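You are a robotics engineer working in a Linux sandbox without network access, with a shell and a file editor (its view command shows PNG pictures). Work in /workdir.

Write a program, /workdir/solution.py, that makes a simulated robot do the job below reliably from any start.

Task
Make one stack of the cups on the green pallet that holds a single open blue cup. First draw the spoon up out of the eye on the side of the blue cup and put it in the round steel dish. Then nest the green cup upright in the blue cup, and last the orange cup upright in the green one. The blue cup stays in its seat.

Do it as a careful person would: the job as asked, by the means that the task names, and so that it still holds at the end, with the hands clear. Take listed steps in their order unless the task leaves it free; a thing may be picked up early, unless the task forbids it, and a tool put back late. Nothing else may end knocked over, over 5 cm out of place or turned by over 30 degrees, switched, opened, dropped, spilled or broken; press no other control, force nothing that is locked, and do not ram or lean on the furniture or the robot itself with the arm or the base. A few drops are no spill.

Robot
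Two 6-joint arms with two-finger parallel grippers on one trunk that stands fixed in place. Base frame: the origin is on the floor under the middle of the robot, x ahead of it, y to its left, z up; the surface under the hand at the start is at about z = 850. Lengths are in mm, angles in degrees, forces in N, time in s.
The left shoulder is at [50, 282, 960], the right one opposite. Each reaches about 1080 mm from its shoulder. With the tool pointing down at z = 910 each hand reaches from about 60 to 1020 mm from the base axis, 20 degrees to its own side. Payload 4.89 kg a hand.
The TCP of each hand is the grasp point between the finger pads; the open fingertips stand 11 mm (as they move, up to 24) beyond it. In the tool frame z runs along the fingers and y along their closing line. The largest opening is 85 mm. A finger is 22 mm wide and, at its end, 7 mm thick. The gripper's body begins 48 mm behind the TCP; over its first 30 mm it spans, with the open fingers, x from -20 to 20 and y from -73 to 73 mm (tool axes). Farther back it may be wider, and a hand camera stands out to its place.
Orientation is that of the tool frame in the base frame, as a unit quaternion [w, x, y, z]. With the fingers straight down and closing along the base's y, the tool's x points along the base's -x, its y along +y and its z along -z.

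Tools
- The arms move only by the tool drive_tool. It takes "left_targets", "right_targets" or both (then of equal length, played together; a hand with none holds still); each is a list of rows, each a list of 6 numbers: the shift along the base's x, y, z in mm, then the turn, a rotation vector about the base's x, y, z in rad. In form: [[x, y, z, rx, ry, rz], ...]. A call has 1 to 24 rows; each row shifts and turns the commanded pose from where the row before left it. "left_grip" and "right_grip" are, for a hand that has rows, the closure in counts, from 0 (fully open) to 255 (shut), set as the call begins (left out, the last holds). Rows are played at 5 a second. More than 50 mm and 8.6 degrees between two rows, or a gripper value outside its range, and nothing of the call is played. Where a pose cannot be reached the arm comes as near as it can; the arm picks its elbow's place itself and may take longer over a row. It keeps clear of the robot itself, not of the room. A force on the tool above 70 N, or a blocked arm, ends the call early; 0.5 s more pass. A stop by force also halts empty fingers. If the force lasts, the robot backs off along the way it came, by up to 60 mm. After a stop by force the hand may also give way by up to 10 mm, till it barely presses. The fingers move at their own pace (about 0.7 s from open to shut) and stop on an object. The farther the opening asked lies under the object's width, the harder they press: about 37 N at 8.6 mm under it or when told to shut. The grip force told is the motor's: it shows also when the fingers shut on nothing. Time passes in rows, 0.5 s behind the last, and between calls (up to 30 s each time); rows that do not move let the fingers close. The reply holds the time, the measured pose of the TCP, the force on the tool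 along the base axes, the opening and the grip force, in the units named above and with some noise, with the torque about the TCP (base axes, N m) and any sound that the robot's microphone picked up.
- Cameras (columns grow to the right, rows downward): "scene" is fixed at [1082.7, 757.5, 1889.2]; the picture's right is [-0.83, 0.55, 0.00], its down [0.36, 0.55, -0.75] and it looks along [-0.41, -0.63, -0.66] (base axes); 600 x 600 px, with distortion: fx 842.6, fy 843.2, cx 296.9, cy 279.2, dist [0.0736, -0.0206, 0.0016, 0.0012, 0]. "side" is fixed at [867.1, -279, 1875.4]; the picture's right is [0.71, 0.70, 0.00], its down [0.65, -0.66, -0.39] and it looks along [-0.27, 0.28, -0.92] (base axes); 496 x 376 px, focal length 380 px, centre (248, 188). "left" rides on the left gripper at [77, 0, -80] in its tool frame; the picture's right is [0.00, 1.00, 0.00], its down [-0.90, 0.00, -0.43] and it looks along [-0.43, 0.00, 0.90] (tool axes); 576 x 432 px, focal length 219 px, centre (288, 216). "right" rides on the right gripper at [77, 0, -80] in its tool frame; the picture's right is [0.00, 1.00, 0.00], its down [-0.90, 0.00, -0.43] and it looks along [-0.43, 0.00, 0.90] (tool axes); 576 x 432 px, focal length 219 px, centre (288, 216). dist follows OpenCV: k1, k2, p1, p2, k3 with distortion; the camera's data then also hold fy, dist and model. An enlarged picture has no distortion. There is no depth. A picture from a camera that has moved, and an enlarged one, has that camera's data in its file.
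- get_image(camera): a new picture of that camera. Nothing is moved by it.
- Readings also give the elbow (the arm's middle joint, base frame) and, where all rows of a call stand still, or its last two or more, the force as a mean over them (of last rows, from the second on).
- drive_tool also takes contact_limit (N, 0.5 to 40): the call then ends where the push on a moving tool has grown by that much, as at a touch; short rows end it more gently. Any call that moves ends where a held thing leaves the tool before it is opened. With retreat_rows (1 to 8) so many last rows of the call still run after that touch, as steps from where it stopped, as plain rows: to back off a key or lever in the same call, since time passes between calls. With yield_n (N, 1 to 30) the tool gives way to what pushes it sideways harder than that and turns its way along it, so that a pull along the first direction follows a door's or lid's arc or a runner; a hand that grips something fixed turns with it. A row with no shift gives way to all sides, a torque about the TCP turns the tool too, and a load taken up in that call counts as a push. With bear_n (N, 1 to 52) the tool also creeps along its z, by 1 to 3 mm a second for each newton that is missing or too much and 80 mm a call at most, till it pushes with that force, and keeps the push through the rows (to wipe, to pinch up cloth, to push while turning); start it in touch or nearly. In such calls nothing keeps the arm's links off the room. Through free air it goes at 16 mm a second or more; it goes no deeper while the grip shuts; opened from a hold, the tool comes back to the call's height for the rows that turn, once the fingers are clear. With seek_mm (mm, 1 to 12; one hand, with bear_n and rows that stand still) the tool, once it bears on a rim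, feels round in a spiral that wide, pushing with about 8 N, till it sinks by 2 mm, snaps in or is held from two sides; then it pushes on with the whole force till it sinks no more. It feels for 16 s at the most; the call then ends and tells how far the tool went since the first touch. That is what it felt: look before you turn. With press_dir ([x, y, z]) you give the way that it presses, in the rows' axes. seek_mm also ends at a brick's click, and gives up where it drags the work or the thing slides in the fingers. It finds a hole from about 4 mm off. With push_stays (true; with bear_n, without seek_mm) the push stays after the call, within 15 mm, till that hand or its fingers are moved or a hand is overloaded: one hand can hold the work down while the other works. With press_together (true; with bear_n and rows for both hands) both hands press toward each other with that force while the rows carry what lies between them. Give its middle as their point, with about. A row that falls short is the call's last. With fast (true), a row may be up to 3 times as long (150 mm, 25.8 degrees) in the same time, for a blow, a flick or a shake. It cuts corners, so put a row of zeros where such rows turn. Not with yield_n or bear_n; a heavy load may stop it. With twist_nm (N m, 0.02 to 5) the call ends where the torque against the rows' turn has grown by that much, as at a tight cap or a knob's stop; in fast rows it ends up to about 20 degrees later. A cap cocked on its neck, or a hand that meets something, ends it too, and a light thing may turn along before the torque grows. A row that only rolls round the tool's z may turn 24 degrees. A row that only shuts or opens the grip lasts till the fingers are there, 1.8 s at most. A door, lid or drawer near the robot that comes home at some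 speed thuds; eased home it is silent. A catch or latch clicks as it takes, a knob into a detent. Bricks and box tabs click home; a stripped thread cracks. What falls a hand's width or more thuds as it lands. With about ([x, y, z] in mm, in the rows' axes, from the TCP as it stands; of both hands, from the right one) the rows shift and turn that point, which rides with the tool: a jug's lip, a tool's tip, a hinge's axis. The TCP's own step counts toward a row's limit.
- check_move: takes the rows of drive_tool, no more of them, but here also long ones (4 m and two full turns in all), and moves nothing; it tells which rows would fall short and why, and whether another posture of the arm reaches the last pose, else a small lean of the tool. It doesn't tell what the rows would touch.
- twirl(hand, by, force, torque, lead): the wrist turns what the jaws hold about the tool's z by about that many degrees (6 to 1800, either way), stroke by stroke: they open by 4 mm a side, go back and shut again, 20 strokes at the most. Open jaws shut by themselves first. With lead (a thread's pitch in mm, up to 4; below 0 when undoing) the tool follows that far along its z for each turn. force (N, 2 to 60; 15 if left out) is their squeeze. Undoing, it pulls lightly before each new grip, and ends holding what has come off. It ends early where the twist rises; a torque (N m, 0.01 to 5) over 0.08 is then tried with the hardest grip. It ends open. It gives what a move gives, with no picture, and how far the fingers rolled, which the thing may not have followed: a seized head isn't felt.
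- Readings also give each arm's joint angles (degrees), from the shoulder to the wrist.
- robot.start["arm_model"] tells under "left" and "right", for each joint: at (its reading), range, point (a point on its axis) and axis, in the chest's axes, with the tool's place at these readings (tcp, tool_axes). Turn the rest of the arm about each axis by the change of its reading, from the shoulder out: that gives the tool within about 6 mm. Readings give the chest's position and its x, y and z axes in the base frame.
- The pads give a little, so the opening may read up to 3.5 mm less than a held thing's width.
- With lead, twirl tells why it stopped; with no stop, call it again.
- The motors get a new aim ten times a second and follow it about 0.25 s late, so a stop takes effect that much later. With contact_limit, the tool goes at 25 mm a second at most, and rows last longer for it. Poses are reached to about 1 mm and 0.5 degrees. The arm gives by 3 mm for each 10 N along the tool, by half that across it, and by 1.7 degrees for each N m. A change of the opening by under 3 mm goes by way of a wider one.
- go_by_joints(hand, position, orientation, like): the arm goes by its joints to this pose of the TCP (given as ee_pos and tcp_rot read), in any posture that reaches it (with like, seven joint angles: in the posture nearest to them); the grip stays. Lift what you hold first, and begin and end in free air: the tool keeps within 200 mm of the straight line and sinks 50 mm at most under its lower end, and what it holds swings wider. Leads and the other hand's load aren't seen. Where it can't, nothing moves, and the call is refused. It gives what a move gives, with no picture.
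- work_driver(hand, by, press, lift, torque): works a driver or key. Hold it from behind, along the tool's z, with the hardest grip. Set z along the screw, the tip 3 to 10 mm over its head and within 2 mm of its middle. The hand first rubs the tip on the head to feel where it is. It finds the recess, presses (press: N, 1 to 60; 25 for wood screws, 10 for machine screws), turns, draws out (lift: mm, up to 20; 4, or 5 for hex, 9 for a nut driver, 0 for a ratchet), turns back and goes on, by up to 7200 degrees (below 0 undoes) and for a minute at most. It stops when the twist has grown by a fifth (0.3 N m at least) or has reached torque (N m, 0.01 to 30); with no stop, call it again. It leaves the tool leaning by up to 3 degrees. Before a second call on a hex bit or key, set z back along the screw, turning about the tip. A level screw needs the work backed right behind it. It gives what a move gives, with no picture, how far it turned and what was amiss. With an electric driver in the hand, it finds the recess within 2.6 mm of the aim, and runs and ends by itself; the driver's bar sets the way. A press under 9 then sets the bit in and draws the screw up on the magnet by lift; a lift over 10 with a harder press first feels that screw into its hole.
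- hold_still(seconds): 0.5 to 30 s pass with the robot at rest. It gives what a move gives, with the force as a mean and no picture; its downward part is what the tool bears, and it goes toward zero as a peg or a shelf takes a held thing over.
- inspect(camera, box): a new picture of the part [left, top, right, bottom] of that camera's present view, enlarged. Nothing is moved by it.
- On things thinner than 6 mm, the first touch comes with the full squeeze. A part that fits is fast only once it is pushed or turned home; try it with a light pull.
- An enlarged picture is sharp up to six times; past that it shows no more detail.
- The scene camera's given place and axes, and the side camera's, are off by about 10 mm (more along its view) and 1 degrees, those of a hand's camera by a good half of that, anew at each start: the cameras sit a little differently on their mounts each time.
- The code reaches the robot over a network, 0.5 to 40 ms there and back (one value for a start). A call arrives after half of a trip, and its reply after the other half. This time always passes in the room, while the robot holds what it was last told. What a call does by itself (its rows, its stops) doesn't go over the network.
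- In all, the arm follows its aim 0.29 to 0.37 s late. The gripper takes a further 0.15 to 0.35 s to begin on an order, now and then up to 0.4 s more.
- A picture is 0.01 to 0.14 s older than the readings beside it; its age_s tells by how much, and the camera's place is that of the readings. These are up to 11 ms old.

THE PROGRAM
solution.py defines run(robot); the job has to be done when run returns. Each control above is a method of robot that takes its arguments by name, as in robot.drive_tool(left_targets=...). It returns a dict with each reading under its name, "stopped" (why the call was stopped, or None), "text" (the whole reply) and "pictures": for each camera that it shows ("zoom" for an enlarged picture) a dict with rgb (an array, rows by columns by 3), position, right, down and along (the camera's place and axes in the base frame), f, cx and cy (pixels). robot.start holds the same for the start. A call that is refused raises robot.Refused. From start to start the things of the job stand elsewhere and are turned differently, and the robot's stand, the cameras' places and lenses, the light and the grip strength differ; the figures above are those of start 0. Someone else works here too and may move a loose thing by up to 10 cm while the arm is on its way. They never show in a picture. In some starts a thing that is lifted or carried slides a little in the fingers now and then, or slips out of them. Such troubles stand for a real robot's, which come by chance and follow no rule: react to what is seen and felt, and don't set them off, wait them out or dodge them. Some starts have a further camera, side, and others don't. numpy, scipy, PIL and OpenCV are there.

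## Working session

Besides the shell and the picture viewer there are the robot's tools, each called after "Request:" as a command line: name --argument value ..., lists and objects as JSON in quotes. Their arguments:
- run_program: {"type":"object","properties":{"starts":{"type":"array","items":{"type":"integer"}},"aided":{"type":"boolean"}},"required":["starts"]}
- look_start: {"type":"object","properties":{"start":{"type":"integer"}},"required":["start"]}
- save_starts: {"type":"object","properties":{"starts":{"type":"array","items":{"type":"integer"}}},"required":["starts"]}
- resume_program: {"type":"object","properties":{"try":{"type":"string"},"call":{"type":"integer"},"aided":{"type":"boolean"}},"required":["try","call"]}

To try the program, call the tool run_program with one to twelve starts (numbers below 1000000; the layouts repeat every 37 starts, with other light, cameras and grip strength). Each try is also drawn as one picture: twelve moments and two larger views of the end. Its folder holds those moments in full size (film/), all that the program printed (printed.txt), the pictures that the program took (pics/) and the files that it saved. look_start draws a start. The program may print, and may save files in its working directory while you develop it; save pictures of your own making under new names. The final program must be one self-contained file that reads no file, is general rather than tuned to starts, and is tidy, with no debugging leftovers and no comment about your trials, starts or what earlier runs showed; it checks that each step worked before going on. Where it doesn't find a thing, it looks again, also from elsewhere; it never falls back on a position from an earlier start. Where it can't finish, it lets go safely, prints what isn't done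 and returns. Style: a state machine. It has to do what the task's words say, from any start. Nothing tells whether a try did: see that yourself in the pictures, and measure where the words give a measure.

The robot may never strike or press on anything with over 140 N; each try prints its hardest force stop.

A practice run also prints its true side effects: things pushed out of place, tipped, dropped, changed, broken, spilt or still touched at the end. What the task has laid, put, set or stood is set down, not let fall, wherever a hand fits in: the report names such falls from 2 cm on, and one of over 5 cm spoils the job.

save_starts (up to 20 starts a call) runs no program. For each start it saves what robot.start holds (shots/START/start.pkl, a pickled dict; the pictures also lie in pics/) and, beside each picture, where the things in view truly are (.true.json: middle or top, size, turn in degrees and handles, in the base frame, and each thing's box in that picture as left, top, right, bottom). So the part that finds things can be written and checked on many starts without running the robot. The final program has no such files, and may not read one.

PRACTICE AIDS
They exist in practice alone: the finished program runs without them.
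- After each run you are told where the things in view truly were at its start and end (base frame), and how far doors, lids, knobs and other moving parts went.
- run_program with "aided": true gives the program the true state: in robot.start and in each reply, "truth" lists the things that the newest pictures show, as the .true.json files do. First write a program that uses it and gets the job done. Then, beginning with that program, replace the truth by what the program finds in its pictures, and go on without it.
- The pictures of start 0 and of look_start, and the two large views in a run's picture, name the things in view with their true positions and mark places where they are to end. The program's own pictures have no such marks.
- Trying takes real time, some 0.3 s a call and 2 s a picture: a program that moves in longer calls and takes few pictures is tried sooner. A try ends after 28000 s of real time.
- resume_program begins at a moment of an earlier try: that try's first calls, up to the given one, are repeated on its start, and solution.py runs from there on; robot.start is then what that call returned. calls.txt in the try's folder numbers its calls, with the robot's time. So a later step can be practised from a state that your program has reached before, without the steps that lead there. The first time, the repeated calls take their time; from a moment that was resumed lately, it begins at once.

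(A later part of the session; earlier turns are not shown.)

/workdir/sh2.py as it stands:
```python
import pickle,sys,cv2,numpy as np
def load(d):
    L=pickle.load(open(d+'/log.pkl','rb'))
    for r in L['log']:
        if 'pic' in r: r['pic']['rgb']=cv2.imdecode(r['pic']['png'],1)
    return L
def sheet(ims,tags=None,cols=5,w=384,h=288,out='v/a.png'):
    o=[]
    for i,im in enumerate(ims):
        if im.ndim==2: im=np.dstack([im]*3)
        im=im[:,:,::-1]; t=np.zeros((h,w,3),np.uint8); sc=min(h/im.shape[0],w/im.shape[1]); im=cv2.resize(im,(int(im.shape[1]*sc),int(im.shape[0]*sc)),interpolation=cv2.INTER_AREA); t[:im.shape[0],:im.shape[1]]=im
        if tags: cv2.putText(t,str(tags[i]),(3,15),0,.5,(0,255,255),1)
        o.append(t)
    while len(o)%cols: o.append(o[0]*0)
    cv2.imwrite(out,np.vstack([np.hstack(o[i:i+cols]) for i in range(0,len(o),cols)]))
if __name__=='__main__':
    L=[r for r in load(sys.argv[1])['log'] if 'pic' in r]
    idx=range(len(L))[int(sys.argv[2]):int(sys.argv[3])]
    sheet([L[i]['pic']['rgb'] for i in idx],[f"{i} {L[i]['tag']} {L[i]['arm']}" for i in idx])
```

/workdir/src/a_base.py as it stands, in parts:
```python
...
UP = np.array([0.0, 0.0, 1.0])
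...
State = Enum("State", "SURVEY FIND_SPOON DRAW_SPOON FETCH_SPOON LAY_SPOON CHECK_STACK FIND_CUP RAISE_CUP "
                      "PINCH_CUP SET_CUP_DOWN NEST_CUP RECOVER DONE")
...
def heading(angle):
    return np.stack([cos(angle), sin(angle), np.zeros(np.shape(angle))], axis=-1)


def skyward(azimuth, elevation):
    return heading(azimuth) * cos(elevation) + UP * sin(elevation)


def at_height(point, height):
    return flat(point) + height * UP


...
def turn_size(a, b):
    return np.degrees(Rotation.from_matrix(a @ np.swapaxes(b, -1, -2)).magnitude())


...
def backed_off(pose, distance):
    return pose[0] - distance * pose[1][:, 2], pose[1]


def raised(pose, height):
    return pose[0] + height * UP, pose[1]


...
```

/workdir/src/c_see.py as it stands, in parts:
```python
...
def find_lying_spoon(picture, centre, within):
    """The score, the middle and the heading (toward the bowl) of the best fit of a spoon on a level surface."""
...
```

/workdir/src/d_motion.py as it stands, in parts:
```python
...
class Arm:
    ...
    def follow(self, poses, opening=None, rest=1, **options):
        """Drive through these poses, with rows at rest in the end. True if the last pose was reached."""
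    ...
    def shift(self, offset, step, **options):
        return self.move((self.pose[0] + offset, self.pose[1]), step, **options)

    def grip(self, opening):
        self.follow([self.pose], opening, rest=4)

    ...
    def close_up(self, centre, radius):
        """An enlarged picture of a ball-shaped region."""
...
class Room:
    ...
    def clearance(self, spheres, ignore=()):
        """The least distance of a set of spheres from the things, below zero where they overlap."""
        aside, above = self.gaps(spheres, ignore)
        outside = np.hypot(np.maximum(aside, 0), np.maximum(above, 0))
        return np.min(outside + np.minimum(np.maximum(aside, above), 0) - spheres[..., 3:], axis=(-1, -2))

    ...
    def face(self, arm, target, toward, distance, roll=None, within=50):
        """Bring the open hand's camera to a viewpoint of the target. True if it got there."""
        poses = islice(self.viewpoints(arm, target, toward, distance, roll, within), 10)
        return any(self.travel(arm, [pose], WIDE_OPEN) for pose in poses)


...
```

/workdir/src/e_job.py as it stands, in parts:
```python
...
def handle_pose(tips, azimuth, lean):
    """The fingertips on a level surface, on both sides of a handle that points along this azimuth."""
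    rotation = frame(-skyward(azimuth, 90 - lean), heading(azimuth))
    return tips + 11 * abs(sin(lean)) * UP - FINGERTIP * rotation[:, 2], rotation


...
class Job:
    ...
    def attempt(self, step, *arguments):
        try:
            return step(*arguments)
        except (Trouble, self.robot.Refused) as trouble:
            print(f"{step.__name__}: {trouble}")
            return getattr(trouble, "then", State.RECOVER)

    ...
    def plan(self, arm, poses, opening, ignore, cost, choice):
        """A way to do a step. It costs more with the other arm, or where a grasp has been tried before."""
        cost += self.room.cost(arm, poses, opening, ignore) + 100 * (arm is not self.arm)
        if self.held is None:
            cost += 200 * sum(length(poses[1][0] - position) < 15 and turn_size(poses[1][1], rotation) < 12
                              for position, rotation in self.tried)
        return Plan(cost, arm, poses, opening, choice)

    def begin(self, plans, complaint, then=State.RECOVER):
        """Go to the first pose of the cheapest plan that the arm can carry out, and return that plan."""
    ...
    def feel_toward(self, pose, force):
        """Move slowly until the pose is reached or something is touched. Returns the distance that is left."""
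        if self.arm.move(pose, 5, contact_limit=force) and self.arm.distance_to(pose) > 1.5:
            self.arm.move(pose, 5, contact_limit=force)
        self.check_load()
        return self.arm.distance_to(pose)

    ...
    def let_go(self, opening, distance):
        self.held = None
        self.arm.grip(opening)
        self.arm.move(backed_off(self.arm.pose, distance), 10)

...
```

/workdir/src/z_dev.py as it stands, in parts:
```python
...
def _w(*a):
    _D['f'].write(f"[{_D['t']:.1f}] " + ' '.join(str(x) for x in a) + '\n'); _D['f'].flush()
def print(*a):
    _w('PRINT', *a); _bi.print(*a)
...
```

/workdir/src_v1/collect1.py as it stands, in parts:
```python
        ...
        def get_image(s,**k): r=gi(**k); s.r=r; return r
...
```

```bash
cd /workdir && cat src/z_dev.py; cat h_drop.py; cat build.sh; cat ed.py; cat lg.py; cat show.py; ls runs | tail -30
```

```text
# ======== development logging (not part of the final program)
import pickle as _pk, builtins as _bi, traceback as _tb, time as _tm
_D = dict(log=[], f=None, t=0, robot=None, n=0)
def _w(*a):
    _D['f'].write(f"[{_D['t']:.1f}] " + ' '.join(str(x) for x in a) + '\n'); _D['f'].flush()
def print(*a):
    _w('PRINT', *a); _bi.print(*a)
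def _fmt(x):
    if isinstance(x, Picture): return f'pic{getattr(x, "idx", "?")}'
    if isinstance(x, np.ndarray): return str(np.round(x, 2 if np.abs(x).max(initial=0) < 30 else 1).tolist()) if x.size < 8 else f'arr{x.shape}max{x.max():.2f}'
    if isinstance(x, (list, tuple)): return '(' + ','.join(_fmt(y) for y in x[:8]) + ')'
    if isinstance(x, (float, np.floating)): return f'{x:.2f}'
    return str(x)[:40]
def _trace(owner, name, skip=0):
    f = owner[name] if isinstance(owner, dict) else getattr(owner, name)
    def g(*a, **k):
        r = f(*a, **k); _w('  ', name, _fmt(a[skip:skip + 2]), '->', _fmt(r)); return r
    if isinstance(owner, dict): owner[name] = g
    else: setattr(owner, name, g)
for _n in 'find_mouth fit_mount fit_cup find_dish find_lying_spoon bowl_fit eye_fit cup_spots ring_spots'.split(): _trace(globals(), _n)
for _n in 'measure_hold note'.split(): _trace(Job, _n, 1)
_pi = Picture.__init__
def _pinit(s, data, *a):
    _pi(s, data, *a); s.idx = data.get('idx')
    if s.idx is not None: _D['log'][s.idx]['mount'] = a[0] if a else np.zeros(6)
Picture.__init__ = _pinit
_fo = Arm.follow
_re = Arm.reaches
def _reaches(s, poses):
    r = _re(s, poses)
    if not r: _w('    REJECT', s.name, np.round(poses[-1][0]).tolist(), _D['text'][:200])
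    return r
Arm.reaches = _reaches
def _follow(s, poses, *a, **k):
    r = _fo(s, poses, *a, **k); y = s.reply; P = [p[0] for p in poses]
    _w('    go', s.name, np.round(P[-1]).tolist(), 'n', len(P), 'err', np.round(s.pose[0] - P[-1], 1).tolist(), 'post', np.round(s.posture(*s.pose)[1:4]).tolist(), 'w', s.opening, y[s.name + '_grasp_force'], (y['stopped'] or '')[:90], 'THUD' * ('thud' in y['text']))
    return r
Arm.follow = _follow
def _state(name):
    f = getattr(Job, name)
    def g(s):
        _w('STATE', name); _D['state'] = name; return f(s)
    g.__name__ = name; setattr(Job, name, g)
for _s in list(State)[:-1]: _state(_s.name.lower())
_be = Job.begin
def _begin(s, plans, *a):
    p = _be(s, plans, *a); _w('    plan', round(float(p.cost)), 'of', sum(np.isfinite(q.cost) for q in plans), 'open', p.opening, _fmt(p.choice) if not isinstance(p.choice, tuple) or np.ndim(p.choice[0]) == 0 else ''); return p
Job.begin = _begin
class _Proxy:
    def __init__(s, r): s._r = r; s.start = r.start; s.Refused = r.Refused
    def __getattr__(s, n):
        f = getattr(s._r, n)
        def g(**k):
            y = f(**k); _D['n'] += 1; _D['text'] = y['text']
            if 'time' in y: _D['t'] = y['time']
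            for c, p in y.get('pictures', {}).items():
                d = dict(p); d['png'] = cv2.imencode('.png', d.pop('rgb'))[1]; p['idx'] = len(_D['log'])
                _D['log'].append(dict(pic=d, tag=f"{_D.get('state')} {_D['t']:.0f}", arm=k.get('camera'), truth=y.get('truth'), call=_D['n']))
                if y.get('truth') and c == 'zoom':
                    _w('      truth', p['idx'], [(t['name'][:3], t['centre'], t['yaw'], t['tilt']) for t in y['truth'] if t['name'] in ('cup', 'coffee spoon', 'steel parts dish')])
            return y
        return g
def _harness(job): job.run()
def run(robot):
    _D.update(log=[], f=open('dbg.txt', 'w'), t=0, n=0)
    try: _harness(Job(_Proxy(robot)))
    except Exception: _w(_tb.format_exc()); raise
    finally: _pk.dump(dict(log=_D['log'], start={k: v for k, v in robot.start.items() if k != 'pictures'}), open('log.pkl', 'wb')); _D['f'].close()

# dev harness: open the fingers once per thing at a random point of its carry
_CHANCE = (('spoon', 0.6), ('green', 0.8), ('orange', 0.8))
def _harness(job):
    rng = np.random.default_rng(int(abs(job.robot.start['left_ee_pos'][0] * 1000 + job.robot.start['right_ee_pos'][1] * 77 + job.robot.start['pictures']['scene']['position'][0] * 1e4)))
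    todo = {k for k, p in _CHANCE if rng.random() < p}
    inner = Arm.follow
    def follow(s, P, *a, **k):
        name = 'spoon' if _D['state'] == 'lay_spoon' else job.colour if _D['state'] == 'nest_cup' else None
        if job.held and name in todo and len(P) > 6:
            todo.discard(name)
            cut = int(rng.integers(1, len(P) - 1)); _w('FORCED DROP', name, cut, len(P))
            inner(s, P[:cut + 1], rest=0)
            inner(s, P[cut:cut + 4], s.opening + 7, rest=0)
            s.grip(25 if name == 'spoon' else 0)
            return False
        return inner(s, P, *a, **k)
    Arm.follow = follow
    try: job.run()
    finally: Arm.follow = inner
#!/bin/bash
# usage: build.sh [final | harness-file]
cd /workdir
cat src/a_base.py src/b_picture.py src/c_see.py src/d_motion.py src/e_job.py > solution.py
if [ "$1" != final ]; then cat src/z_dev.py $1 >> solution.py; fi
python -c "import solution"
def sub(path, old, new, count=1):
    path = path if '/' in path else {'a':'src/a_base.py','b':'src/b_picture.py','c':'src/c_see.py','d':'src/d_motion.py','e':'src/e_job.py','z':'src/z_dev.py'}[path]
    s=open(path).read()
    assert s.count(old)==count, (path, old, s.count(old))
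    open(path,'w').write(s.replace(old,new))
import sys,re
# usage: lg.py run t0 t1 [keep-regex]
run,t0,t1=sys.argv[1],float(sys.argv[2]),float(sys.argv[3])
last={}
for l in open(f'runs/{run}/dbg.txt'):
    m=re.match(r'\[([\d.]+)\]',l)
    if m and not t0<=float(m[1])<=t1: continue
    if len(sys.argv)>4 and not re.search(sys.argv[4],l): continue
    if len(sys.argv)<=4 and re.search(r'ring_spots|note \(',l): continue
    if 'truth' in l:
        items=re.findall(r"\('\w+', [^)]*\)",l); new=[i for i in items if i not in last]; last=set(items)|set(last)
        if not new: continue
        l=l[:l.index('[(')]+' '.join(new)
    l=re.sub(r',arr\(\d+, 2\)max[\d.]+','',l); l=re.sub(r'\.0(?=[],)])','',l); l=re.sub(r' +',' ',l).replace(', ',',')
    l=re.sub(r'stopped in row (\d+) \(\w+ hand\): ',r'STOP\1 ',l).replace('the force on the tool changed by as much as was asked; the','touch')
    print(l.rstrip()[:190])
from sh2 import *
L=load(sys.argv[1])['log']; idx=[int(x) for x in sys.argv[2:]]
n=len(idx); big=n<=6
sheet([L[i]['pic']['rgb'] for i in idx],[f"{i} {L[i]['tag']} {L[i]['arm']}" for i in idx],cols=min(n,3 if big else 4),w=576 if big else 432,h=432 if big else 324)
009_start41
009_start45
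009_start47
009_start48
009_start51
009_start54
009_start55
010_start1
010_start2
011_start0
011_start1
011_start2
011_start3
011_start4
011_start5
012_start10
012_start11
012_start12
012_start13
012_start14
012_start15
012_start16
012_start17
012_start6
012_start8
013_start11
014_start15
014_start17
014_start6
014_start8
```

```bash
cd /workdir && python lg.py 014_start8 0 260 | head -150
```

```text
[0] STATE survey
[3.2] go right [340,-560,1240] n 12 err [0,-0.8,0.4] post [554,-0,-52] w 85.1 0.0
[5.5] go left [437,235,1248] n 8 err [-0,1.7,0.1] post [531,20,-33] w 85.3 0.1
[9.3] go left [462,368,1273] n 15 err [-0,-1.4,-0.3] post [570,-10,106] w 85.3 0.2
[13.2] go left [340,560,1240] n 16 err [-0.4,1,1.5] post [555,0,52] w 85.3 0.1
[16.1] go right [437,-235,1248] n 11 err [-0.4,0.2,-0.4] post [531,20,33] w 85.1 0.1
[19.9] go right [462,-368,1273] n 15 err [0.9,0.9,1.1] post [573,-10,-106] w 85.1 0.0
[19.9] cup_spots ((pic0,pic1,pic2,pic3,pic4,pic5),blue) -> ([650,40,920])
[19.9] cup_spots ((pic0,pic1,pic2,pic3,pic4,pic5),green) -> ([615,-170,888])
[19.9] cup_spots ((pic0,pic1,pic2,pic3,pic4,pic5),orange) -> ([390,160,888])
[19.9] STATE find_spoon
[24.5] go right [605,-29,1155] n 12 err [0.6,0.2,-2.1] post [546,34,-2] w 85.1 0.1
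[24.5] truth 6 ('cof',[673,-6,943],-97,87) ('ste',[523,-446,871],94,0) ('cup',[625,-187,898],126,0) ('cup',[680,32,925],-100,0) ('cup',[389,173,898],36,0)
[24.5] find_mouth (pic6,[674.7,40,972.7]) -> (1.00,[677.6,34.6,973.1],[0,0,1])
[28.6] go right [667,39,1072] n 15 err [-0.6,-2.2,-0.9] post [675,7,-85] w 85.1 0.1
[28.6] find_mouth (pic7,[677.6,34.6,973.1]) -> (1.00,[685.2,35.8,974.8],[0,0,1])
[33] go right [642,-5,1084] n 16 err [-0.5,0.3,1.1] post [497,47,-5] w 85.1 0.0
[33] find_mouth (pic8,[685.2,35.8,974.8]) -> (0.94,[678,34.5,971.9],[0,0,1])
[37.5] go right [656,-0,1063] n 17 err [1.1,0,-0.7] post [614,22,88] w 85.1 0.0
[37.5] find_mouth (pic9,[678,34.5,971.9]) -> (1.00,[675.3,42.6,973.6],[0,0,1])
[40.5] go right [691,-17,1081] n 9 err [-0.4,-0.8,0.7] post [720,1,94] w 85.1 0.1
[40.5] find_mouth (pic10,[675.3,42.6,973.6]) -> (1.00,[677.1,43,977.3],[0,0,1])
[40.5] fit_mount (((pic6),(pic7),(pic8),(pic9),(pic10)),[677.1,43,977.3]) -> ([2.78,2.38,4.8,-0.01,0.01,0.34],[681,40.2,973],0.05)
[42.4] go right [697,-20,1081] n 3 err [-0.1,-0,-0.9] post [724,0,93] w 85.1 0.0
[42.4] find_mouth (pic11,[681,40.2,973]) -> (1.00,[681.3,40.2,973.3],[0,0,1])
[42.4] eye_fit (pic11,[681.3,40.2,973]) -> arr(240,)max0.28
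[42.4] bowl_fit (pic11,arr(240,3)max975.97) -> arr(240,)max0.59
[46.7] go right [723,-105,1004] n 16 err [-0.5,-0.2,0.3] post [629,2,5] w 85.1 0.0
[46.7] bowl_fit (pic12,arr(1330,3)max984.77) -> arr(1330,)max0.59
[46.7] STATE draw_spoon
[50.4] go right [570,-477,1080] n 13 err [0.6,2,1] post [577,-10,8] w 85.1 0.1
[50.4] truth 13 ('cup',[544,-136,898],126,0)
[50.4] find_dish (pic13,[516.4,-446.1,892]) -> [523.9,-444.6,892]
[55.4] go right [666,-43,1018] n 21 err [-0.1,-1.5,-2.5] post [565,14,-65] w 43.9 0.0
[55.4] plan 10 of 7 open 44 35
[58] go right [671,-18,982] n 10 err [-0.7,0.1,1.6] post [565,16,-63] w 43.9 0.1
[59.1] go right [671,-18,982] n 2 err [-0.8,0.1,-0.1] post [568,15,-63] w 43.9 0.1
[61] go right [670,-18,982] n 1 err [0,0,-0.1] post [568,15,-63] w 29.0 12.0
[64.5] go right [668,-34,1070] n 14 err [-0.2,-0.7,-0.4] post [595,14,-65] w 29.0 11.5
[64.5] STATE lay_spoon
[64.5] FORCED DROP spoon 12 19
[68] go right [573,-300,983] n 13 err [1.1,-1.4,-0.5] post [505,-3,-74] w 29.0 11.7
[69.5] go right [549,-366,996] n 4 err [0.7,0.4,1.2] post [494,-6,-74] w 36.3 0.0
[71.6] go right [550,-366,997] n 1 err [0,0,0] post [494,-6,-74] w 25.0 0.1
[71.6] PRINT lay_spoon: the load has slipped out of the fingers
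[71.6] STATE recover
[73.5] go right [550,-366,997] n 1 err [0,0,0.1] post [495,-6,-74] w 42.3 0.1
[75.5] go right [554,-348,1044] n 7 err [-2.4,-0.2,-1.9] post [527,-6,-72] w 42.3 0.0
[75.5] STATE survey
[80.3] go right [437,-235,1248] n 20 err [-0.8,-0.5,1.5] post [531,20,32] w 85.2 0.0
[84] go right [462,-368,1273] n 15 err [0.9,0.6,1] post [573,-10,-106] w 85.2 0.0
[88] go right [340,-560,1240] n 16 err [1.3,-1.5,-0.6] post [552,0,-52] w 85.2 0.1
[90.9] go left [437,235,1248] n 11 err [0.6,-0.5,-0.3] post [530,20,-33] w 85.3 0.1
[94.7] go left [462,368,1273] n 15 err [-1,-1.8,0.7] post [571,-10,106] w 85.3 0.1
[94.7] cup_spots ((pic14,pic15,pic16,pic17,pic18,pic19),green) -> ([540,-120,888.3])
[94.7] cup_spots ((pic14,pic15,pic16,pic17,pic18,pic19),orange) -> ([385,175,888.3])
[94.7] STATE find_spoon
[99.6] go left [340,560,1240] n 16 err [-0.7,0.3,-1.2] post [552,-0,52] w 85.3 0.0
[102.4] go right [564,-402,1080] n 10 err [-0.3,3.5,1.1] post [559,-6,-54] w 85.2 0.0
[102.4] truth 20 ('cof',[620,-124,853],-99,13) ('cup',[680,34,925],-100,0)
[102.4] find_dish (pic20,[520.5,-446.1,892.3]) -> [523.5,-444.6,892.3]
[102.4] find_lying_spoon (pic20,[523.5,-444.6,868.3]) -> (0.24,[501.9,-431,868.3],235)
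[107.3] go right [628,71,1081] n 16 err [0.6,-2.5,-1.4] post [716,5,-117] w 85.2 0.1
[107.3] find_mouth (pic21,[681.3,40.2,973]) -> (1.00,[681.1,42.3,973.2],[0,0,1])
[107.3] eye_fit (pic21,[681.1,42.3,973]) -> arr(240,)max0.47
[107.3] bowl_fit (pic21,arr(240,3)max975.97) -> arr(240,)max0.26
[110.4] go right [595,-57,1039] n 10 err [-1.3,-0,2.1] post [557,2,-122] w 85.2 0.1
[110.4] bowl_fit (pic22,arr(1330,3)max984.77) -> arr(1330,)max-0.08
[113.2] go right [519,-312,1122] n 9 err [1.7,0.9,-3] post [519,5,-119] w 85.2 0.1
[113.2] find_lying_spoon (pic23,[549.7,-365.5,854.3]) -> (0.40,[574.5,-399.1,854.3],329)
[118.1] go right [558,-339,992] n 6 err [-0.8,-0,1.7] post [468,3,-107] w 85.2 0.0
[118.1] find_lying_spoon (pic24,[574.5,-399.1,854.3]) -> (0.38,[574.5,-399.1,854.3],328)
[121.4] go right [550,-524,1122] n 8 err [-1.8,0.4,1.6] post [542,4,-113] w 85.2 0.1
[121.4] find_lying_spoon (pic25,[549.7,-585.5,854.3]) -> (0.37,[541.7,-699.9,854.3],276)
[126.4] go right [558,-640,992] n 7 err [2.1,-0.6,-0.3] post [502,3,-109] w 85.2 0.2
[126.4] find_lying_spoon (pic26,[541.7,-699.9,854.3]) -> (0.38,[542.5,-691.9,854.3],274)
[131.2] go right [506,-102,1122] n 16 err [0.1,0.4,0.1] post [580,3,-109] w 85.2 0.0
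[131.2] find_lying_spoon (pic27,[549.7,-145.5,854.3]) -> (0.52,[620.1,-124.7,854.3],260)
[135.6] go right [576,-81,992] n 6 err [0.5,-1.2,-0.3] post [560,4,-111] w 85.2 0.1
[135.6] find_lying_spoon (pic28,[620.1,-124.7,854.3]) -> (0.69,[619.3,-124.7,854.3],260)
[135.6] STATE fetch_spoon
[139.7] go right [626,-85,929] n 10 err [-0.8,-1,-1.5] post [626,-9,-55] w 26.0 0.1
[139.7] plan 268 of 44 open 26
[142.8] go right [624,-101,870] n 13 err [1,3.4,5.8] post [603,-8,-57] w 26.0 0.4 STOP13 touch
[143.9] go right [625,-97,877] n 2 err [0.1,-0.2,0.1] post [603,-8,-57] w 26.0 0.0
[146] go right [625,-97,877] n 1 err [0,0.1,0.5] post [602,-8,-57] w 0.0 28.8
[147.8] go right [625,-97,877] n 1 err [0,0,0] post [602,-8,-57] w 26.1 0.0
[149.9] go right [627,-83,931] n 7 err [-0.3,0.9,-0.3] post [629,-8,-55] w 26.1 0.1
[149.9] PRINT fetch_spoon: the fingers did not close on the spoon's handle
[149.9] STATE find_spoon
[153.4] go right [567,-401,1080] n 11 err [-1.1,0.4,1.6] post [561,-6,-54] w 85.3 0.2
[153.4] truth 29 ('cof',[623,-124,853],-99,13)
[153.4] find_dish (pic29,[523.5,-444.6,892.3]) -> [523.5,-444.6,892.3]
[153.4] find_lying_spoon (pic29,[523.5,-444.6,868.3]) -> (0.29,[503.5,-437.4,868.3],64)
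[158.6] go right [627,73,1081] n 16 err [0.5,-1.3,-1.8] post [717,5,-116] w 85.3 0.0
[158.6] find_mouth (pic30,[681.1,42.3,973]) -> (1.00,[681,42.4,973.2],[0,0,1])
[158.6] eye_fit (pic30,[681,42.4,973]) -> arr(240,)max0.48
[158.6] bowl_fit (pic30,arr(240,3)max975.97) -> arr(240,)max0.26
[161.9] go right [595,-57,1039] n 10 err [-0.3,-1.4,0.2] post [557,2,-123] w 85.3 0.0
[161.9] bowl_fit (pic31,arr(1330,3)max984.77) -> arr(1330,)max-0.06
[164.8] go right [519,-312,1122] n 9 err [1.5,1.8,-2] post [520,5,-119] w 85.3 0.0
[164.8] find_lying_spoon (pic32,[549.7,-365.5,854.3]) -> (0.37,[471.3,-491.1,854.3],309)
[170] go right [455,-431,992] n 7 err [-1.7,-1,2.7] post [370,5,-121] w 85.3 0.0
[170] find_lying_spoon (pic33,[471.3,-491.1,854.3]) -> (0.28,[489.7,-495.9,854.3],333)
[173.4] go right [550,-524,1122] n 7 err [-0.3,0.8,-2.1] post [542,4,-113] w 85.3 0.1
[173.4] find_lying_spoon (pic34,[549.7,-585.5,854.3]) -> (0.38,[542.5,-699.9,854.3],276)
[178.2] go right [559,-640,992] n 7 err [0.4,-2.3,-0.6] post [501,3,-109] w 85.3 0.1
[178.2] find_lying_spoon (pic35,[542.5,-699.9,854.3]) -> (0.36,[542.5,-723.9,854.3],86)
[183.2] go right [506,-102,1122] n 16 err [-0.2,2.8,-0.3] post [581,4,-109] w 85.3 0.0
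[183.2] find_lying_spoon (pic36,[549.7,-145.5,854.3]) -> (0.59,[622.5,-124.7,854.3],259)
[188.1] go right [579,-81,992] n 6 err [2,-1.1,1.5] post [565,3,-111] w 85.3 0.1
[188.1] find_lying_spoon (pic37,[622.5,-124.7,854.3]) -> (0.67,[621.7,-125.5,854.3],261)
[188.1] STATE fetch_spoon
[192.5] go right [628,-84,929] n 11 err [-1.1,0.5,-0.4] post [586,-0,-62] w 25.8 0.0
[192.5] plan 428 of 44 open 26
[195.9] go right [628,-84,868] n 14 err [0.3,-0.8,6.1] post [567,0,-62] w 25.8 0.0 STOP14 touch
[196.9] go right [629,-85,875] n 2 err [0.2,0.3,-0.1] post [568,0,-62] w 25.8 0.1
[199] go right [629,-84,875] n 1 err [0,0,0.5] post [568,0,-62] w 0.1 31.2
[200.9] go right [629,-84,875] n 1 err [-0.1,-0.1,-0.4] post [568,0,-62] w 25.8 0.0
[203] go right [629,-85,930] n 7 err [0.3,0.7,0] post [586,0,-62] w 25.8 0.1
[203] PRINT fetch_spoon: the fingers did not close on the spoon's handle
[203] STATE find_spoon
[206.4] go right [554,-391,1080] n 11 err [0.2,-1.3,-0.9] post [543,-4,-68] w 85.3 0.2
[206.4] truth 38 ('cof',[632,-126,853],-97,13)
[206.4] find_dish (pic38,[523.5,-444.6,892.3]) -> [523.5,-444.6,892.3]
[206.4] find_lying_spoon (pic38,[523.5,-444.6,868.3]) -> (0.31,[481.9,-408.6,868.3],235)
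[211.3] go right [627,73,1081] n 14 err [-1.9,0.7,0.6] post [718,5,-116] w 85.3 0.0
[211.3] find_mouth (pic39,[681,42.4,973]) -> (1.00,[681.2,42.2,973.4],[0,0,1])
[211.3] eye_fit (pic39,[681.2,42.2,973]) -> arr(240,)max0.47
[211.3] bowl_fit (pic39,arr(240,3)max975.97) -> arr(240,)max0.31
[214.6] go right [595,-57,1039] n 10 err [2.1,-0.2,0.1] post [560,2,-122] w 85.3 0.1
[214.6] bowl_fit (pic40,arr(1330,3)max984.77) -> arr(1330,)max-0.07
[217.4] go right [519,-312,1122] n 9 err [-2.4,-0.1,0.3] post [519,5,-119] w 85.3 0.1
[217.4] find_lying_spoon (pic41,[549.7,-365.5,854.3]) -> (0.36,[471.3,-490.3,854.3],309)
[222.6] go right [455,-430,992] n 7 err [0.9,-0.3,-0.7] post [370,5,-121] w 85.3 0.1
[222.6] find_lying_spoon (pic42,[471.3,-490.3,854.3]) -> (0.28,[496.9,-501.5,854.3],340)
[225.9] go right [550,-524,1122] n 7 err [1.1,2.2,-2.2] post [542,4,-113] w 85.3 0.0
[225.9] find_lying_spoon (pic43,[549.7,-585.5,854.3]) -> (0.41,[637.7,-678.3,854.3],253)
[230.9] go right [638,-616,992] n 7 err [0.6,-2.1,1.1] post [552,5,-118] w 85.3 0.2
[230.9] find_lying_spoon (pic44,[637.7,-678.3,854.3]) -> (0.34,[633.7,-670.3,854.3],253)
[235.9] go right [506,-102,1122] n 16 err [-0,0.6,-1] post [580,3,-109] w 85.3 0.1
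[235.9] find_lying_spoon (pic45,[549.7,-145.5,854.3]) -> (0.68,[631.3,-127.1,854.3],262)
[240.8] go right [588,-83,992] n 6 err [-1.8,-2.9,1] post [567,3,-112] w 85.3 0.1
[240.8] find_lying_spoon (pic46,[631.3,-127.1,854.3]) -> (0.70,[630.5,-126.3,854.3],263)
[240.8] STATE fetch_spoon
[244.8] go right [635,-86,929] n 10 err [-0,1.1,0.6] post [632,-8,-59] w 25.8 0.2
[244.8] plan 401 of 40 open 26
[248.2] go right [633,-102,870] n 14 err [1.2,2.6,6] post [607,-7,-60] w 25.8 0.0 STOP14 touch
[249.3] go right [635,-99,877] n 2 err [-0.1,0.1,-1] post [607,-7,-59] w 25.8 0.1
[250.8] go right [635,-99,876] n 1 err [0,0.4,1.2] post [607,-7,-59] w 0.0 31.3 STOP2 the held thing left the tool; the commanded pose is now the
```

```bash
cd /workdir && ls runs/014_start8; grep -n "" runs/014_start8/calls.txt | sed -n 88,112p | cut -c1-160; python show.py runs/014_start8 28 37 46; ls *.py
```

```text
calls.txt
dbg.txt
film
film.png
log.pkl
pics
printed.txt
solution.py
88:88 119.2 s check_move
89:89 121.4 s drive_tool
90:90 121.5 s get_image
91:91 124.3 s check_move
92:92 126.4 s drive_tool
93:93 126.5 s inspect
94:94 127.4 s check_move
95:95 131.2 s drive_tool
96:96 131.3 s get_image
97:97 133.7 s check_move
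98:98 135.6 s drive_tool
99:99 135.6 s inspect
100:100 136.6 s check_move
101:101 139.7 s drive_tool
102:102 142.8 s drive_tool
103:103 143.9 s drive_tool
104:104 146.0 s drive_tool
105:105 147.8 s drive_tool
106:106 149.9 s drive_tool
107:107 150.1 s check_move
108:108 153.4 s drive_tool
109:109 153.4 s inspect
110:110 154.7 s check_move
111:111 158.6 s drive_tool
112:112 158.6 s inspect
aided.py
ed.py
errs.py
ex1.py
exp2.py
exp3.py
exp4.py
geo.py
h_chk.py
h_drop.py
head.py
lg.py
lib.py
mont.py
sh2.py
sheet.py
show.py
solution.py
summ.py
t1.py
t2.py
t3.py
t4.py
```

View /workdir/v/a.png

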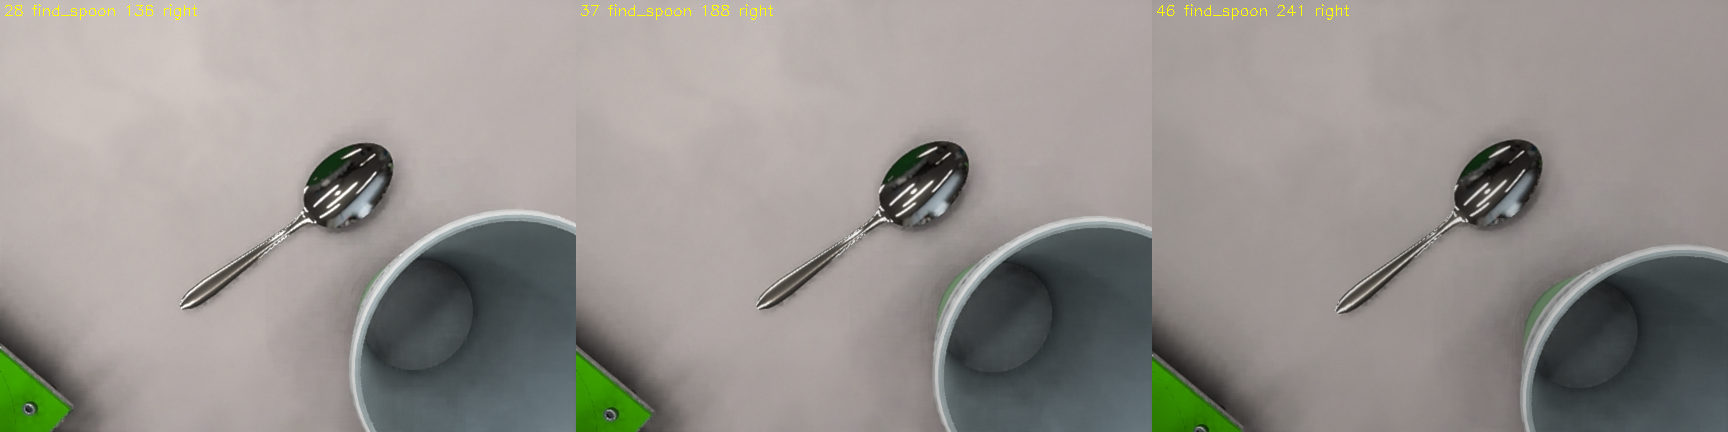

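```bash
cd /workdir && cat > h_fetch.py <<'EOF'

def _truth(job):
    y = job.robot.get_image(camera=job.arm.name)
    return [(t['centre'], t['yaw'], t['tilt']) for t in y.get('truth', []) if t['name'] == 'coffee spoon']
def _harness(job):
    st = State.SURVEY
    while st is not State.LAY_SPOON:
        st = job.attempt(getattr(job, st.name.lower()))
    arm = job.arm
    spots = job.bare[(job.bare[:, 0] > 430) & (job.bare[:, 0] < 620) & (np.abs(job.bare[:, 1]) < 300)]
    gaps = job.room.clearance(np.column_stack([spots, np.full(len(spots), 10)])[:, None], ["table"])
    spot = at_height(spots[gaps.argmax()], job.room.table)
    _w('spot', spot, gaps.max())
    plans = []
    for side in range(0, 360, 15):
        pose = job.held.pose(spot, side)
        plans.append(job.plan(arm, [raised(pose, 60), pose, backed_off(pose, 60)], 45, [], 0.3 * turn_size(pose[1], arm.pose[1]), side))
    p = job.begin(plans, 'x')
    job.feel_toward(raised(p.poses[1], -3), 4)
    job.let_go(42, 60)
    middle = spot
    tests = [(5, 0, 26, 1, 0, 0), (5, 0, 26, 0, 0, 0), (-20, 0, 26, 1, 0, 0), (-20, 0, 26, 0, 0, 0), (-20, 0, 26, 0, 8, 0), (-42, 0, 26, 0, 8, 0),
             (33, 0, 44, 3, 0, 25), (33, 20, 44, 3, 0, 25), (12, 0, 26, 1, 0, 0), (5, 25, 26, 0, 0, 0), (5, -25, 26, 0, 0, 0)]
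    for n, (along, lean, opening, up, bear, shut) in enumerate(tests):
        job.room.face(arm, middle, UP, 230)
        score, middle, azimuth = find_lying_spoon(arm.close_up(middle, 110), at_height(middle, job.room.table + 4), 50)
        before = _truth(job)
        if n == 0:
            for d in (90, -90):
                if job.room.face(arm, middle, skyward(azimuth + d, 30), 260, within=12): arm.close_up(middle, 65)
        middle = at_height(middle, job.room.table)
        plans = []
        for back in (0, 180):
            grasp = handle_pose(middle + along * heading(azimuth), azimuth + back, lean if back == 0 else -lean)
            plans.append(job.plan(arm, [backed_off(grasp, 55), grasp], opening, [], 0, back))
        job.tried = []
        grasp = job.begin(plans, 'y').poses[1]
        job.feel_toward(backed_off(grasp, -8), 4)
        z0 = arm.pose[0][2]; f0 = arm.reply[arm.name + '_wrist_force']
        if up: arm.shift(up * UP, 5)
        if bear: arm.follow([arm.pose], None, rest=6, bear_n=bear)
        z1 = arm.pose[0][2]
        arm.grip(shut)
        w = arm.opening; f1 = arm.reply[arm.name + '_wrist_force']; z2 = arm.pose[0][2]
        arm.shift(25 * UP, 7)
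        w2 = arm.opening; mid = _truth(job)
        arm.close_up(arm.pose[0], 60)
        job.feel_toward(raised(arm.pose, -24), 4)
        job.let_go(opening, 55)
        print('TEST', (along, lean, opening, up, bear), 'z', np.round([z0, z1, z2], 1), 'f', f0[2], f1[2], 'w', w, w2, before, mid)
EOF
./build.sh h_fetch.py
```

```text
(no output)
```

Request:
run_program --starts '[0]' --aided true

```text
start 0: the program ran to its end; ended at 303 s after 223 calls; force stops 0; side effects: none; picture: runs/015_start0/film.png
truly, at the start (base frame, mm): coffee spoon middle [858.0, 43.0, 942.0], turned -24.0 degrees; steel parts dish middle [657.0, -259.0, 871.0], turned 36.0 degrees; cup middle [764.0, -48.0, 898.0], turned -177.0 degrees; cup middle [866.0, 82.0, 925.0], turned -100.0 degrees; cup middle [502.0, 243.0, 898.0], turned -79.0 degrees; puzzle tray middle [670.0, 420.0, 856.0], turned -88.0 degrees
truly, at the end (base frame, mm): coffee spoon middle [480.0, -31.0, 853.0], turned 110.0 degrees; steel parts dish middle [657.0, -259.0, 871.0], turned 36.0 degrees; cup middle [764.0, -48.0, 898.0], turned -177.0 degrees; cup middle [866.0, 84.0, 925.0], turned -99.0 degrees; cup middle [502.0, 243.0, 898.0], turned -79.0 degrees; L-shaped puzzle piece middle [812.0, -364.0, 853.0], turned -172.0 degrees
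TEST (5, 0, 26, 1, 0) z [873.7 874.9 874.8] f 0.5 -0.6 w 7.9 7.9 [([471.0, -40.0, 853.0], 106.0, 174)] [([471.0, -39.0, 878.0], 106.0, 174)]
TEST (5, 0, 26, 0, 0) z [873.6 873.6 874. ] f 1.0 0.9 w 7.6 7.6 [([471.0, -39.0, 853.0], 106.0, 174)] [([473.0, -38.0, 878.0], 106.0, 173)]
TEST (-20, 0, 26, 1, 0) z [873.7 874.8 874.8] f 2.0 -0.8 w 8.3 0.0 [([473.0, -37.0, 853.0], 106.0, 174)] [([472.0, -40.0, 854.0], 107.0, 174)]
TEST (-20, 0, 26, 0, 0) z [873.8 873.8 874.4] f 1.2 0.6 w 8.1 8.1 [([472.0, -40.0, 854.0], 107.0, 174)] [([472.0, -40.0, 878.0], 107.0, 174)]
TEST (-20, 0, 26, 0, 8) z [873.9 873.8 874.3] f 0.5 10.4 w 7.8 7.8 [([472.0, -40.0, 853.0], 107.0, 174)] [([473.0, -40.0, 875.0], 108.0, 174)]
TEST (-42, 0, 26, 0, 8) z [873.8 873.7 874.4] f 0.5 11.0 w 8.1 0.0 [([473.0, -40.0, 853.0], 108.0, 174)] [([476.0, -42.0, 853.0], 109.0, 174)]
TEST (33, 0, 44, 3, 0) z [871.9 873.9 874. ] f 0.3 0.8 w 29.5 29.5 [([476.0, -42.0, 853.0], 109.0, 174)] [([478.0, -42.0, 878.0], 108.0, 174)]
TEST (33, 20, 44, 3, 0) z [874.1 877.3 877.5] f 1.3 2.7 w 24.8 24.5 [([477.0, -41.0, 853.0], 108.0, 174)] [([477.0, -41.0, 853.0], 108.0, 174)]
TEST (12, 0, 26, 1, 0) z [873.7 874.9 875. ] f 1.3 -0.4 w 7.6 7.6 [([477.0, -41.0, 854.0], 108.0, 174)] [([479.0, -34.0, 879.0], 109.0, 174)]
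TEST (5, 25, 26, 0, 0) z [876.2 876.2 876.6] f 0.5 0.8 w 8.2 8.2 [([478.0, -33.0, 853.0], 109.0, 174)] [([479.0, -32.0, 879.0], 110.0, 173)]
TEST (5, -25, 26, 0, 0) z [876.2 876.2 876.5] f 1.0 1.2 w 5.3 5.3 [([479.0, -32.0, 853.0], 110.0, 174)] [([480.0, -31.0, 878.0], 110.0, 174)]
```

```bash
cd /workdir && python - <<'EOF'
s=open('h_fetch.py').read()
s=s.replace("""        pose = job.held.pose(spot, side)
""","""        pose = handle_pose(spot + 75 * UP + 20 * heading(side), side, 58)
""").replace("""    job.feel_toward(raised(p.poses[1], -3), 4)
    job.let_go(42, 60)
""","""    job.feel_toward(raised(p.poses[1], -23), 1.5)
    job.let_go(60, 60)
""").replace("job.room.table + 4), 50)","job.room.table + 4), 70)").replace("arm.close_up(middle, 110)","arm.close_up(middle, 130)")
open('h_fetch.py','w').write(s)
EOF
./build.sh h_fetch.py
```

```text
(no output)
```

Request:
run_program --starts '[0]' --aided true

```text
start 0: the program ran to its end; ended at 293 s after 221 calls; force stops 0; side effects: none; picture: runs/016_start0/film.png
truly, at the start (base frame, mm): coffee spoon middle [858.0, 43.0, 942.0], turned -24.0 degrees; steel parts dish middle [657.0, -259.0, 871.0], turned 36.0 degrees; cup middle [764.0, -48.0, 898.0], turned -177.0 degrees; cup middle [866.0, 82.0, 925.0], turned -100.0 degrees; cup middle [502.0, 243.0, 898.0], turned -79.0 degrees; puzzle tray middle [670.0, 420.0, 856.0], turned -88.0 degrees
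truly, at the end (base frame, mm): coffee spoon middle [465.0, -91.0, 853.0], turned -169.0 degrees; steel parts dish middle [657.0, -259.0, 871.0], turned 36.0 degrees; cup middle [764.0, -48.0, 898.0], turned -177.0 degrees; cup middle [866.0, 84.0, 925.0], turned -99.0 degrees; cup middle [502.0, 243.0, 898.0], turned -79.0 degrees; L-shaped puzzle piece middle [812.0, -364.0, 853.0], turned -172.0 degrees
TEST (5, 0, 26, 1, 0) z [873.8 874.7 876.5] f 0.8 4.4 w 0.0 0.0 [([468.0, -41.0, 853.0], -143.0, 13)] [([467.0, -44.0, 853.0], -143.0, 11)]
TEST (5, 0, 26, 0, 0) z [873.8 873.8 878.4] f 0.3 11.0 w 3.8 0.0 [([467.0, -45.0, 853.0], -143.0, 13)] [([468.0, -53.0, 853.0], -136.0, 13)]
TEST (-20, 0, 26, 1, 0) z [873.9 874.8 875.5] f 0.6 1.6 w 0.0 0.0 [([472.0, -59.0, 853.0], -137.0, 13)] [([474.0, -61.0, 853.0], -142.0, 11)]
TEST (-20, 0, 26, 0, 0) z [873.8 873.8 875.2] f 0.2 4.9 w 0.0 0.0 [([475.0, -62.0, 853.0], -140.0, 13)] [([477.0, -63.0, 853.0], -144.0, 11)]
TEST (-20, 0, 26, 0, 8) z [873.8 873.8 874.8] f 1.3 12.0 w 0.1 0.1 [([477.0, -64.0, 853.0], -143.0, 13)] [([478.0, -66.0, 853.0], -146.0, 12)]
TEST (-42, 0, 26, 0, 8) z [873.8 873.8 877.1] f 0.9 16.9 w 3.5 1.4 [([479.0, -66.0, 853.0], -146.0, 13)] [([481.0, -70.0, 875.0], -136.0, 88)]
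TEST (33, 0, 44, 3, 0) z [871.9 875.  875. ] f 1.3 2.6 w 29.0 29.0 [([474.0, -59.0, 853.0], -153.0, 13)] [([475.0, -60.0, 878.0], -153.0, 13)]
TEST (33, 20, 44, 3, 0) z [874.2 877.3 878.2] f 0.7 4.0 w 27.2 25.3 [([475.0, -60.0, 853.0], -153.0, 13)] [([478.0, -67.0, 853.0], -163.0, 13)]
TEST (12, 0, 26, 1, 0) z [873.8 873.8 878.5] f 1.4 9.4 w 2.9 0.3 [([481.0, -70.0, 853.0], -169.0, 13)] [([468.0, -79.0, 853.0], -165.0, 13)]
TEST (5, 25, 26, 0, 0) z [876.3 876.3 878.5] f -0.2 5.9 w 0.1 0.1 [([469.0, -89.0, 853.0], -167.0, 13)] [([464.0, -90.0, 853.0], -164.0, 11)]
TEST (5, -25, 26, 0, 0) z [876.3 876.3 877.3] f 0.9 3.8 w 0.0 0.0 [([464.0, -91.0, 853.0], -162.0, 13)] [([465.0, -90.0, 853.0], -171.0, 11)]
```

```bash
cd /workdir && grep -n "truth" runs/016_start0/dbg.txt | cut -c1-90 | sed -n 8,24p; python - <<'EOF'
from sh2 import *
L=load('runs/016_start0')['log']
print([(i,l['tag'],l['pic']['rgb'].shape) for i,l in enumerate(L)][13:30])
EOF
```

```text
48:[54.7]       truth 13 [('cof', [858.0, 43.0, 942.0], -24.0, 90), ('ste', [657.0, -259.0
63:[82.1]       truth 14 [('cof', [468.0, -41.0, 853.0], -143.0, 13), ('ste', [657.0, -259
66:[87.0]       truth 16 [('cof', [468.0, -41.0, 853.0], -143.0, 13), ('ste', [657.0, -259
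68:[91.1]       truth 17 [('cof', [468.0, -41.0, 853.0], -143.0, 13), ('ste', [657.0, -259
75:[102.2]       truth 19 [('cof', [467.0, -44.0, 853.0], -143.0, 11), ('ste', [657.0, -25
81:[109.1]       truth 20 [('cof', [467.0, -45.0, 853.0], -143.0, 13), ('ste', [657.0, -25
88:[118.3]       truth 23 [('cof', [468.0, -53.0, 853.0], -136.0, 13), ('ste', [657.0, -25
94:[125.6]       truth 24 [('cof', [472.0, -59.0, 853.0], -137.0, 13), ('ste', [657.0, -25
102:[136.7]       truth 27 [('cof', [474.0, -61.0, 853.0], -142.0, 11), ('ste', [657.0, -2
108:[144.1]       truth 28 [('cof', [475.0, -62.0, 853.0], -140.0, 13), ('ste', [657.0, -2
115:[158.2]       truth 31 [('cof', [477.0, -63.0, 853.0], -144.0, 11), ('ste', [657.0, -2
121:[165.7]       truth 32 [('cof', [477.0, -64.0, 853.0], -143.0, 13), ('ste', [657.0, -2
129:[180.2]       truth 35 [('cof', [478.0, -66.0, 853.0], -146.0, 12), ('ste', [657.0, -2
135:[187.2]       truth 36 [('cof', [479.0, -66.0, 853.0], -146.0, 13), ('ste', [657.0, -2
143:[199.1]       truth 39 [('cof', [481.0, -70.0, 875.0], -136.0, 88), ('ste', [657.0, -2
149:[206.2]       truth 40 [('cof', [474.0, -59.0, 853.0], -153.0, 13), ('ste', [657.0, -2
157:[216.6]       truth 43 [('cof', [475.0, -60.0, 877.0], -153.0, 13), ('ste', [657.0, -2
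[(13, 'draw_spoon 55', (432, 576, 3)), (14, 'draw_spoon 82', (432, 576, 3)), (15, 'draw_spoon 82', (432, 576, 3)), (16, 'draw_spoon 87', (432, 576, 3)), (17, 'draw_spoon 91', (432, 576, 3)), (18, 'draw_spoon 102', (432, 576, 3)), (19, 'draw_spoon 102', (432, 576, 3)), (20, 'draw_spoon 109', (432, 576, 3)), (21, 'draw_spoon 109', (432, 576, 3)), (22, 'draw_spoon 118', (432, 576, 3)), (23, 'draw_spoon 118', (432, 576, 3)), (24, 'draw_spoon 126', (432, 576, 3)), (25, 'draw_spoon 126', (432, 576, 3)), (26, 'draw_spoon 137', (432, 576, 3)), (27, 'draw_spoon 137', (432, 576, 3)), (28, 'draw_spoon 144', (432, 576, 3)), (29, 'draw_spoon 144', (432, 576, 3))]
```

```bash
cd /workdir && python show.py runs/016_start0 16 17 19 39 43 47
```

```text
(no output)
```

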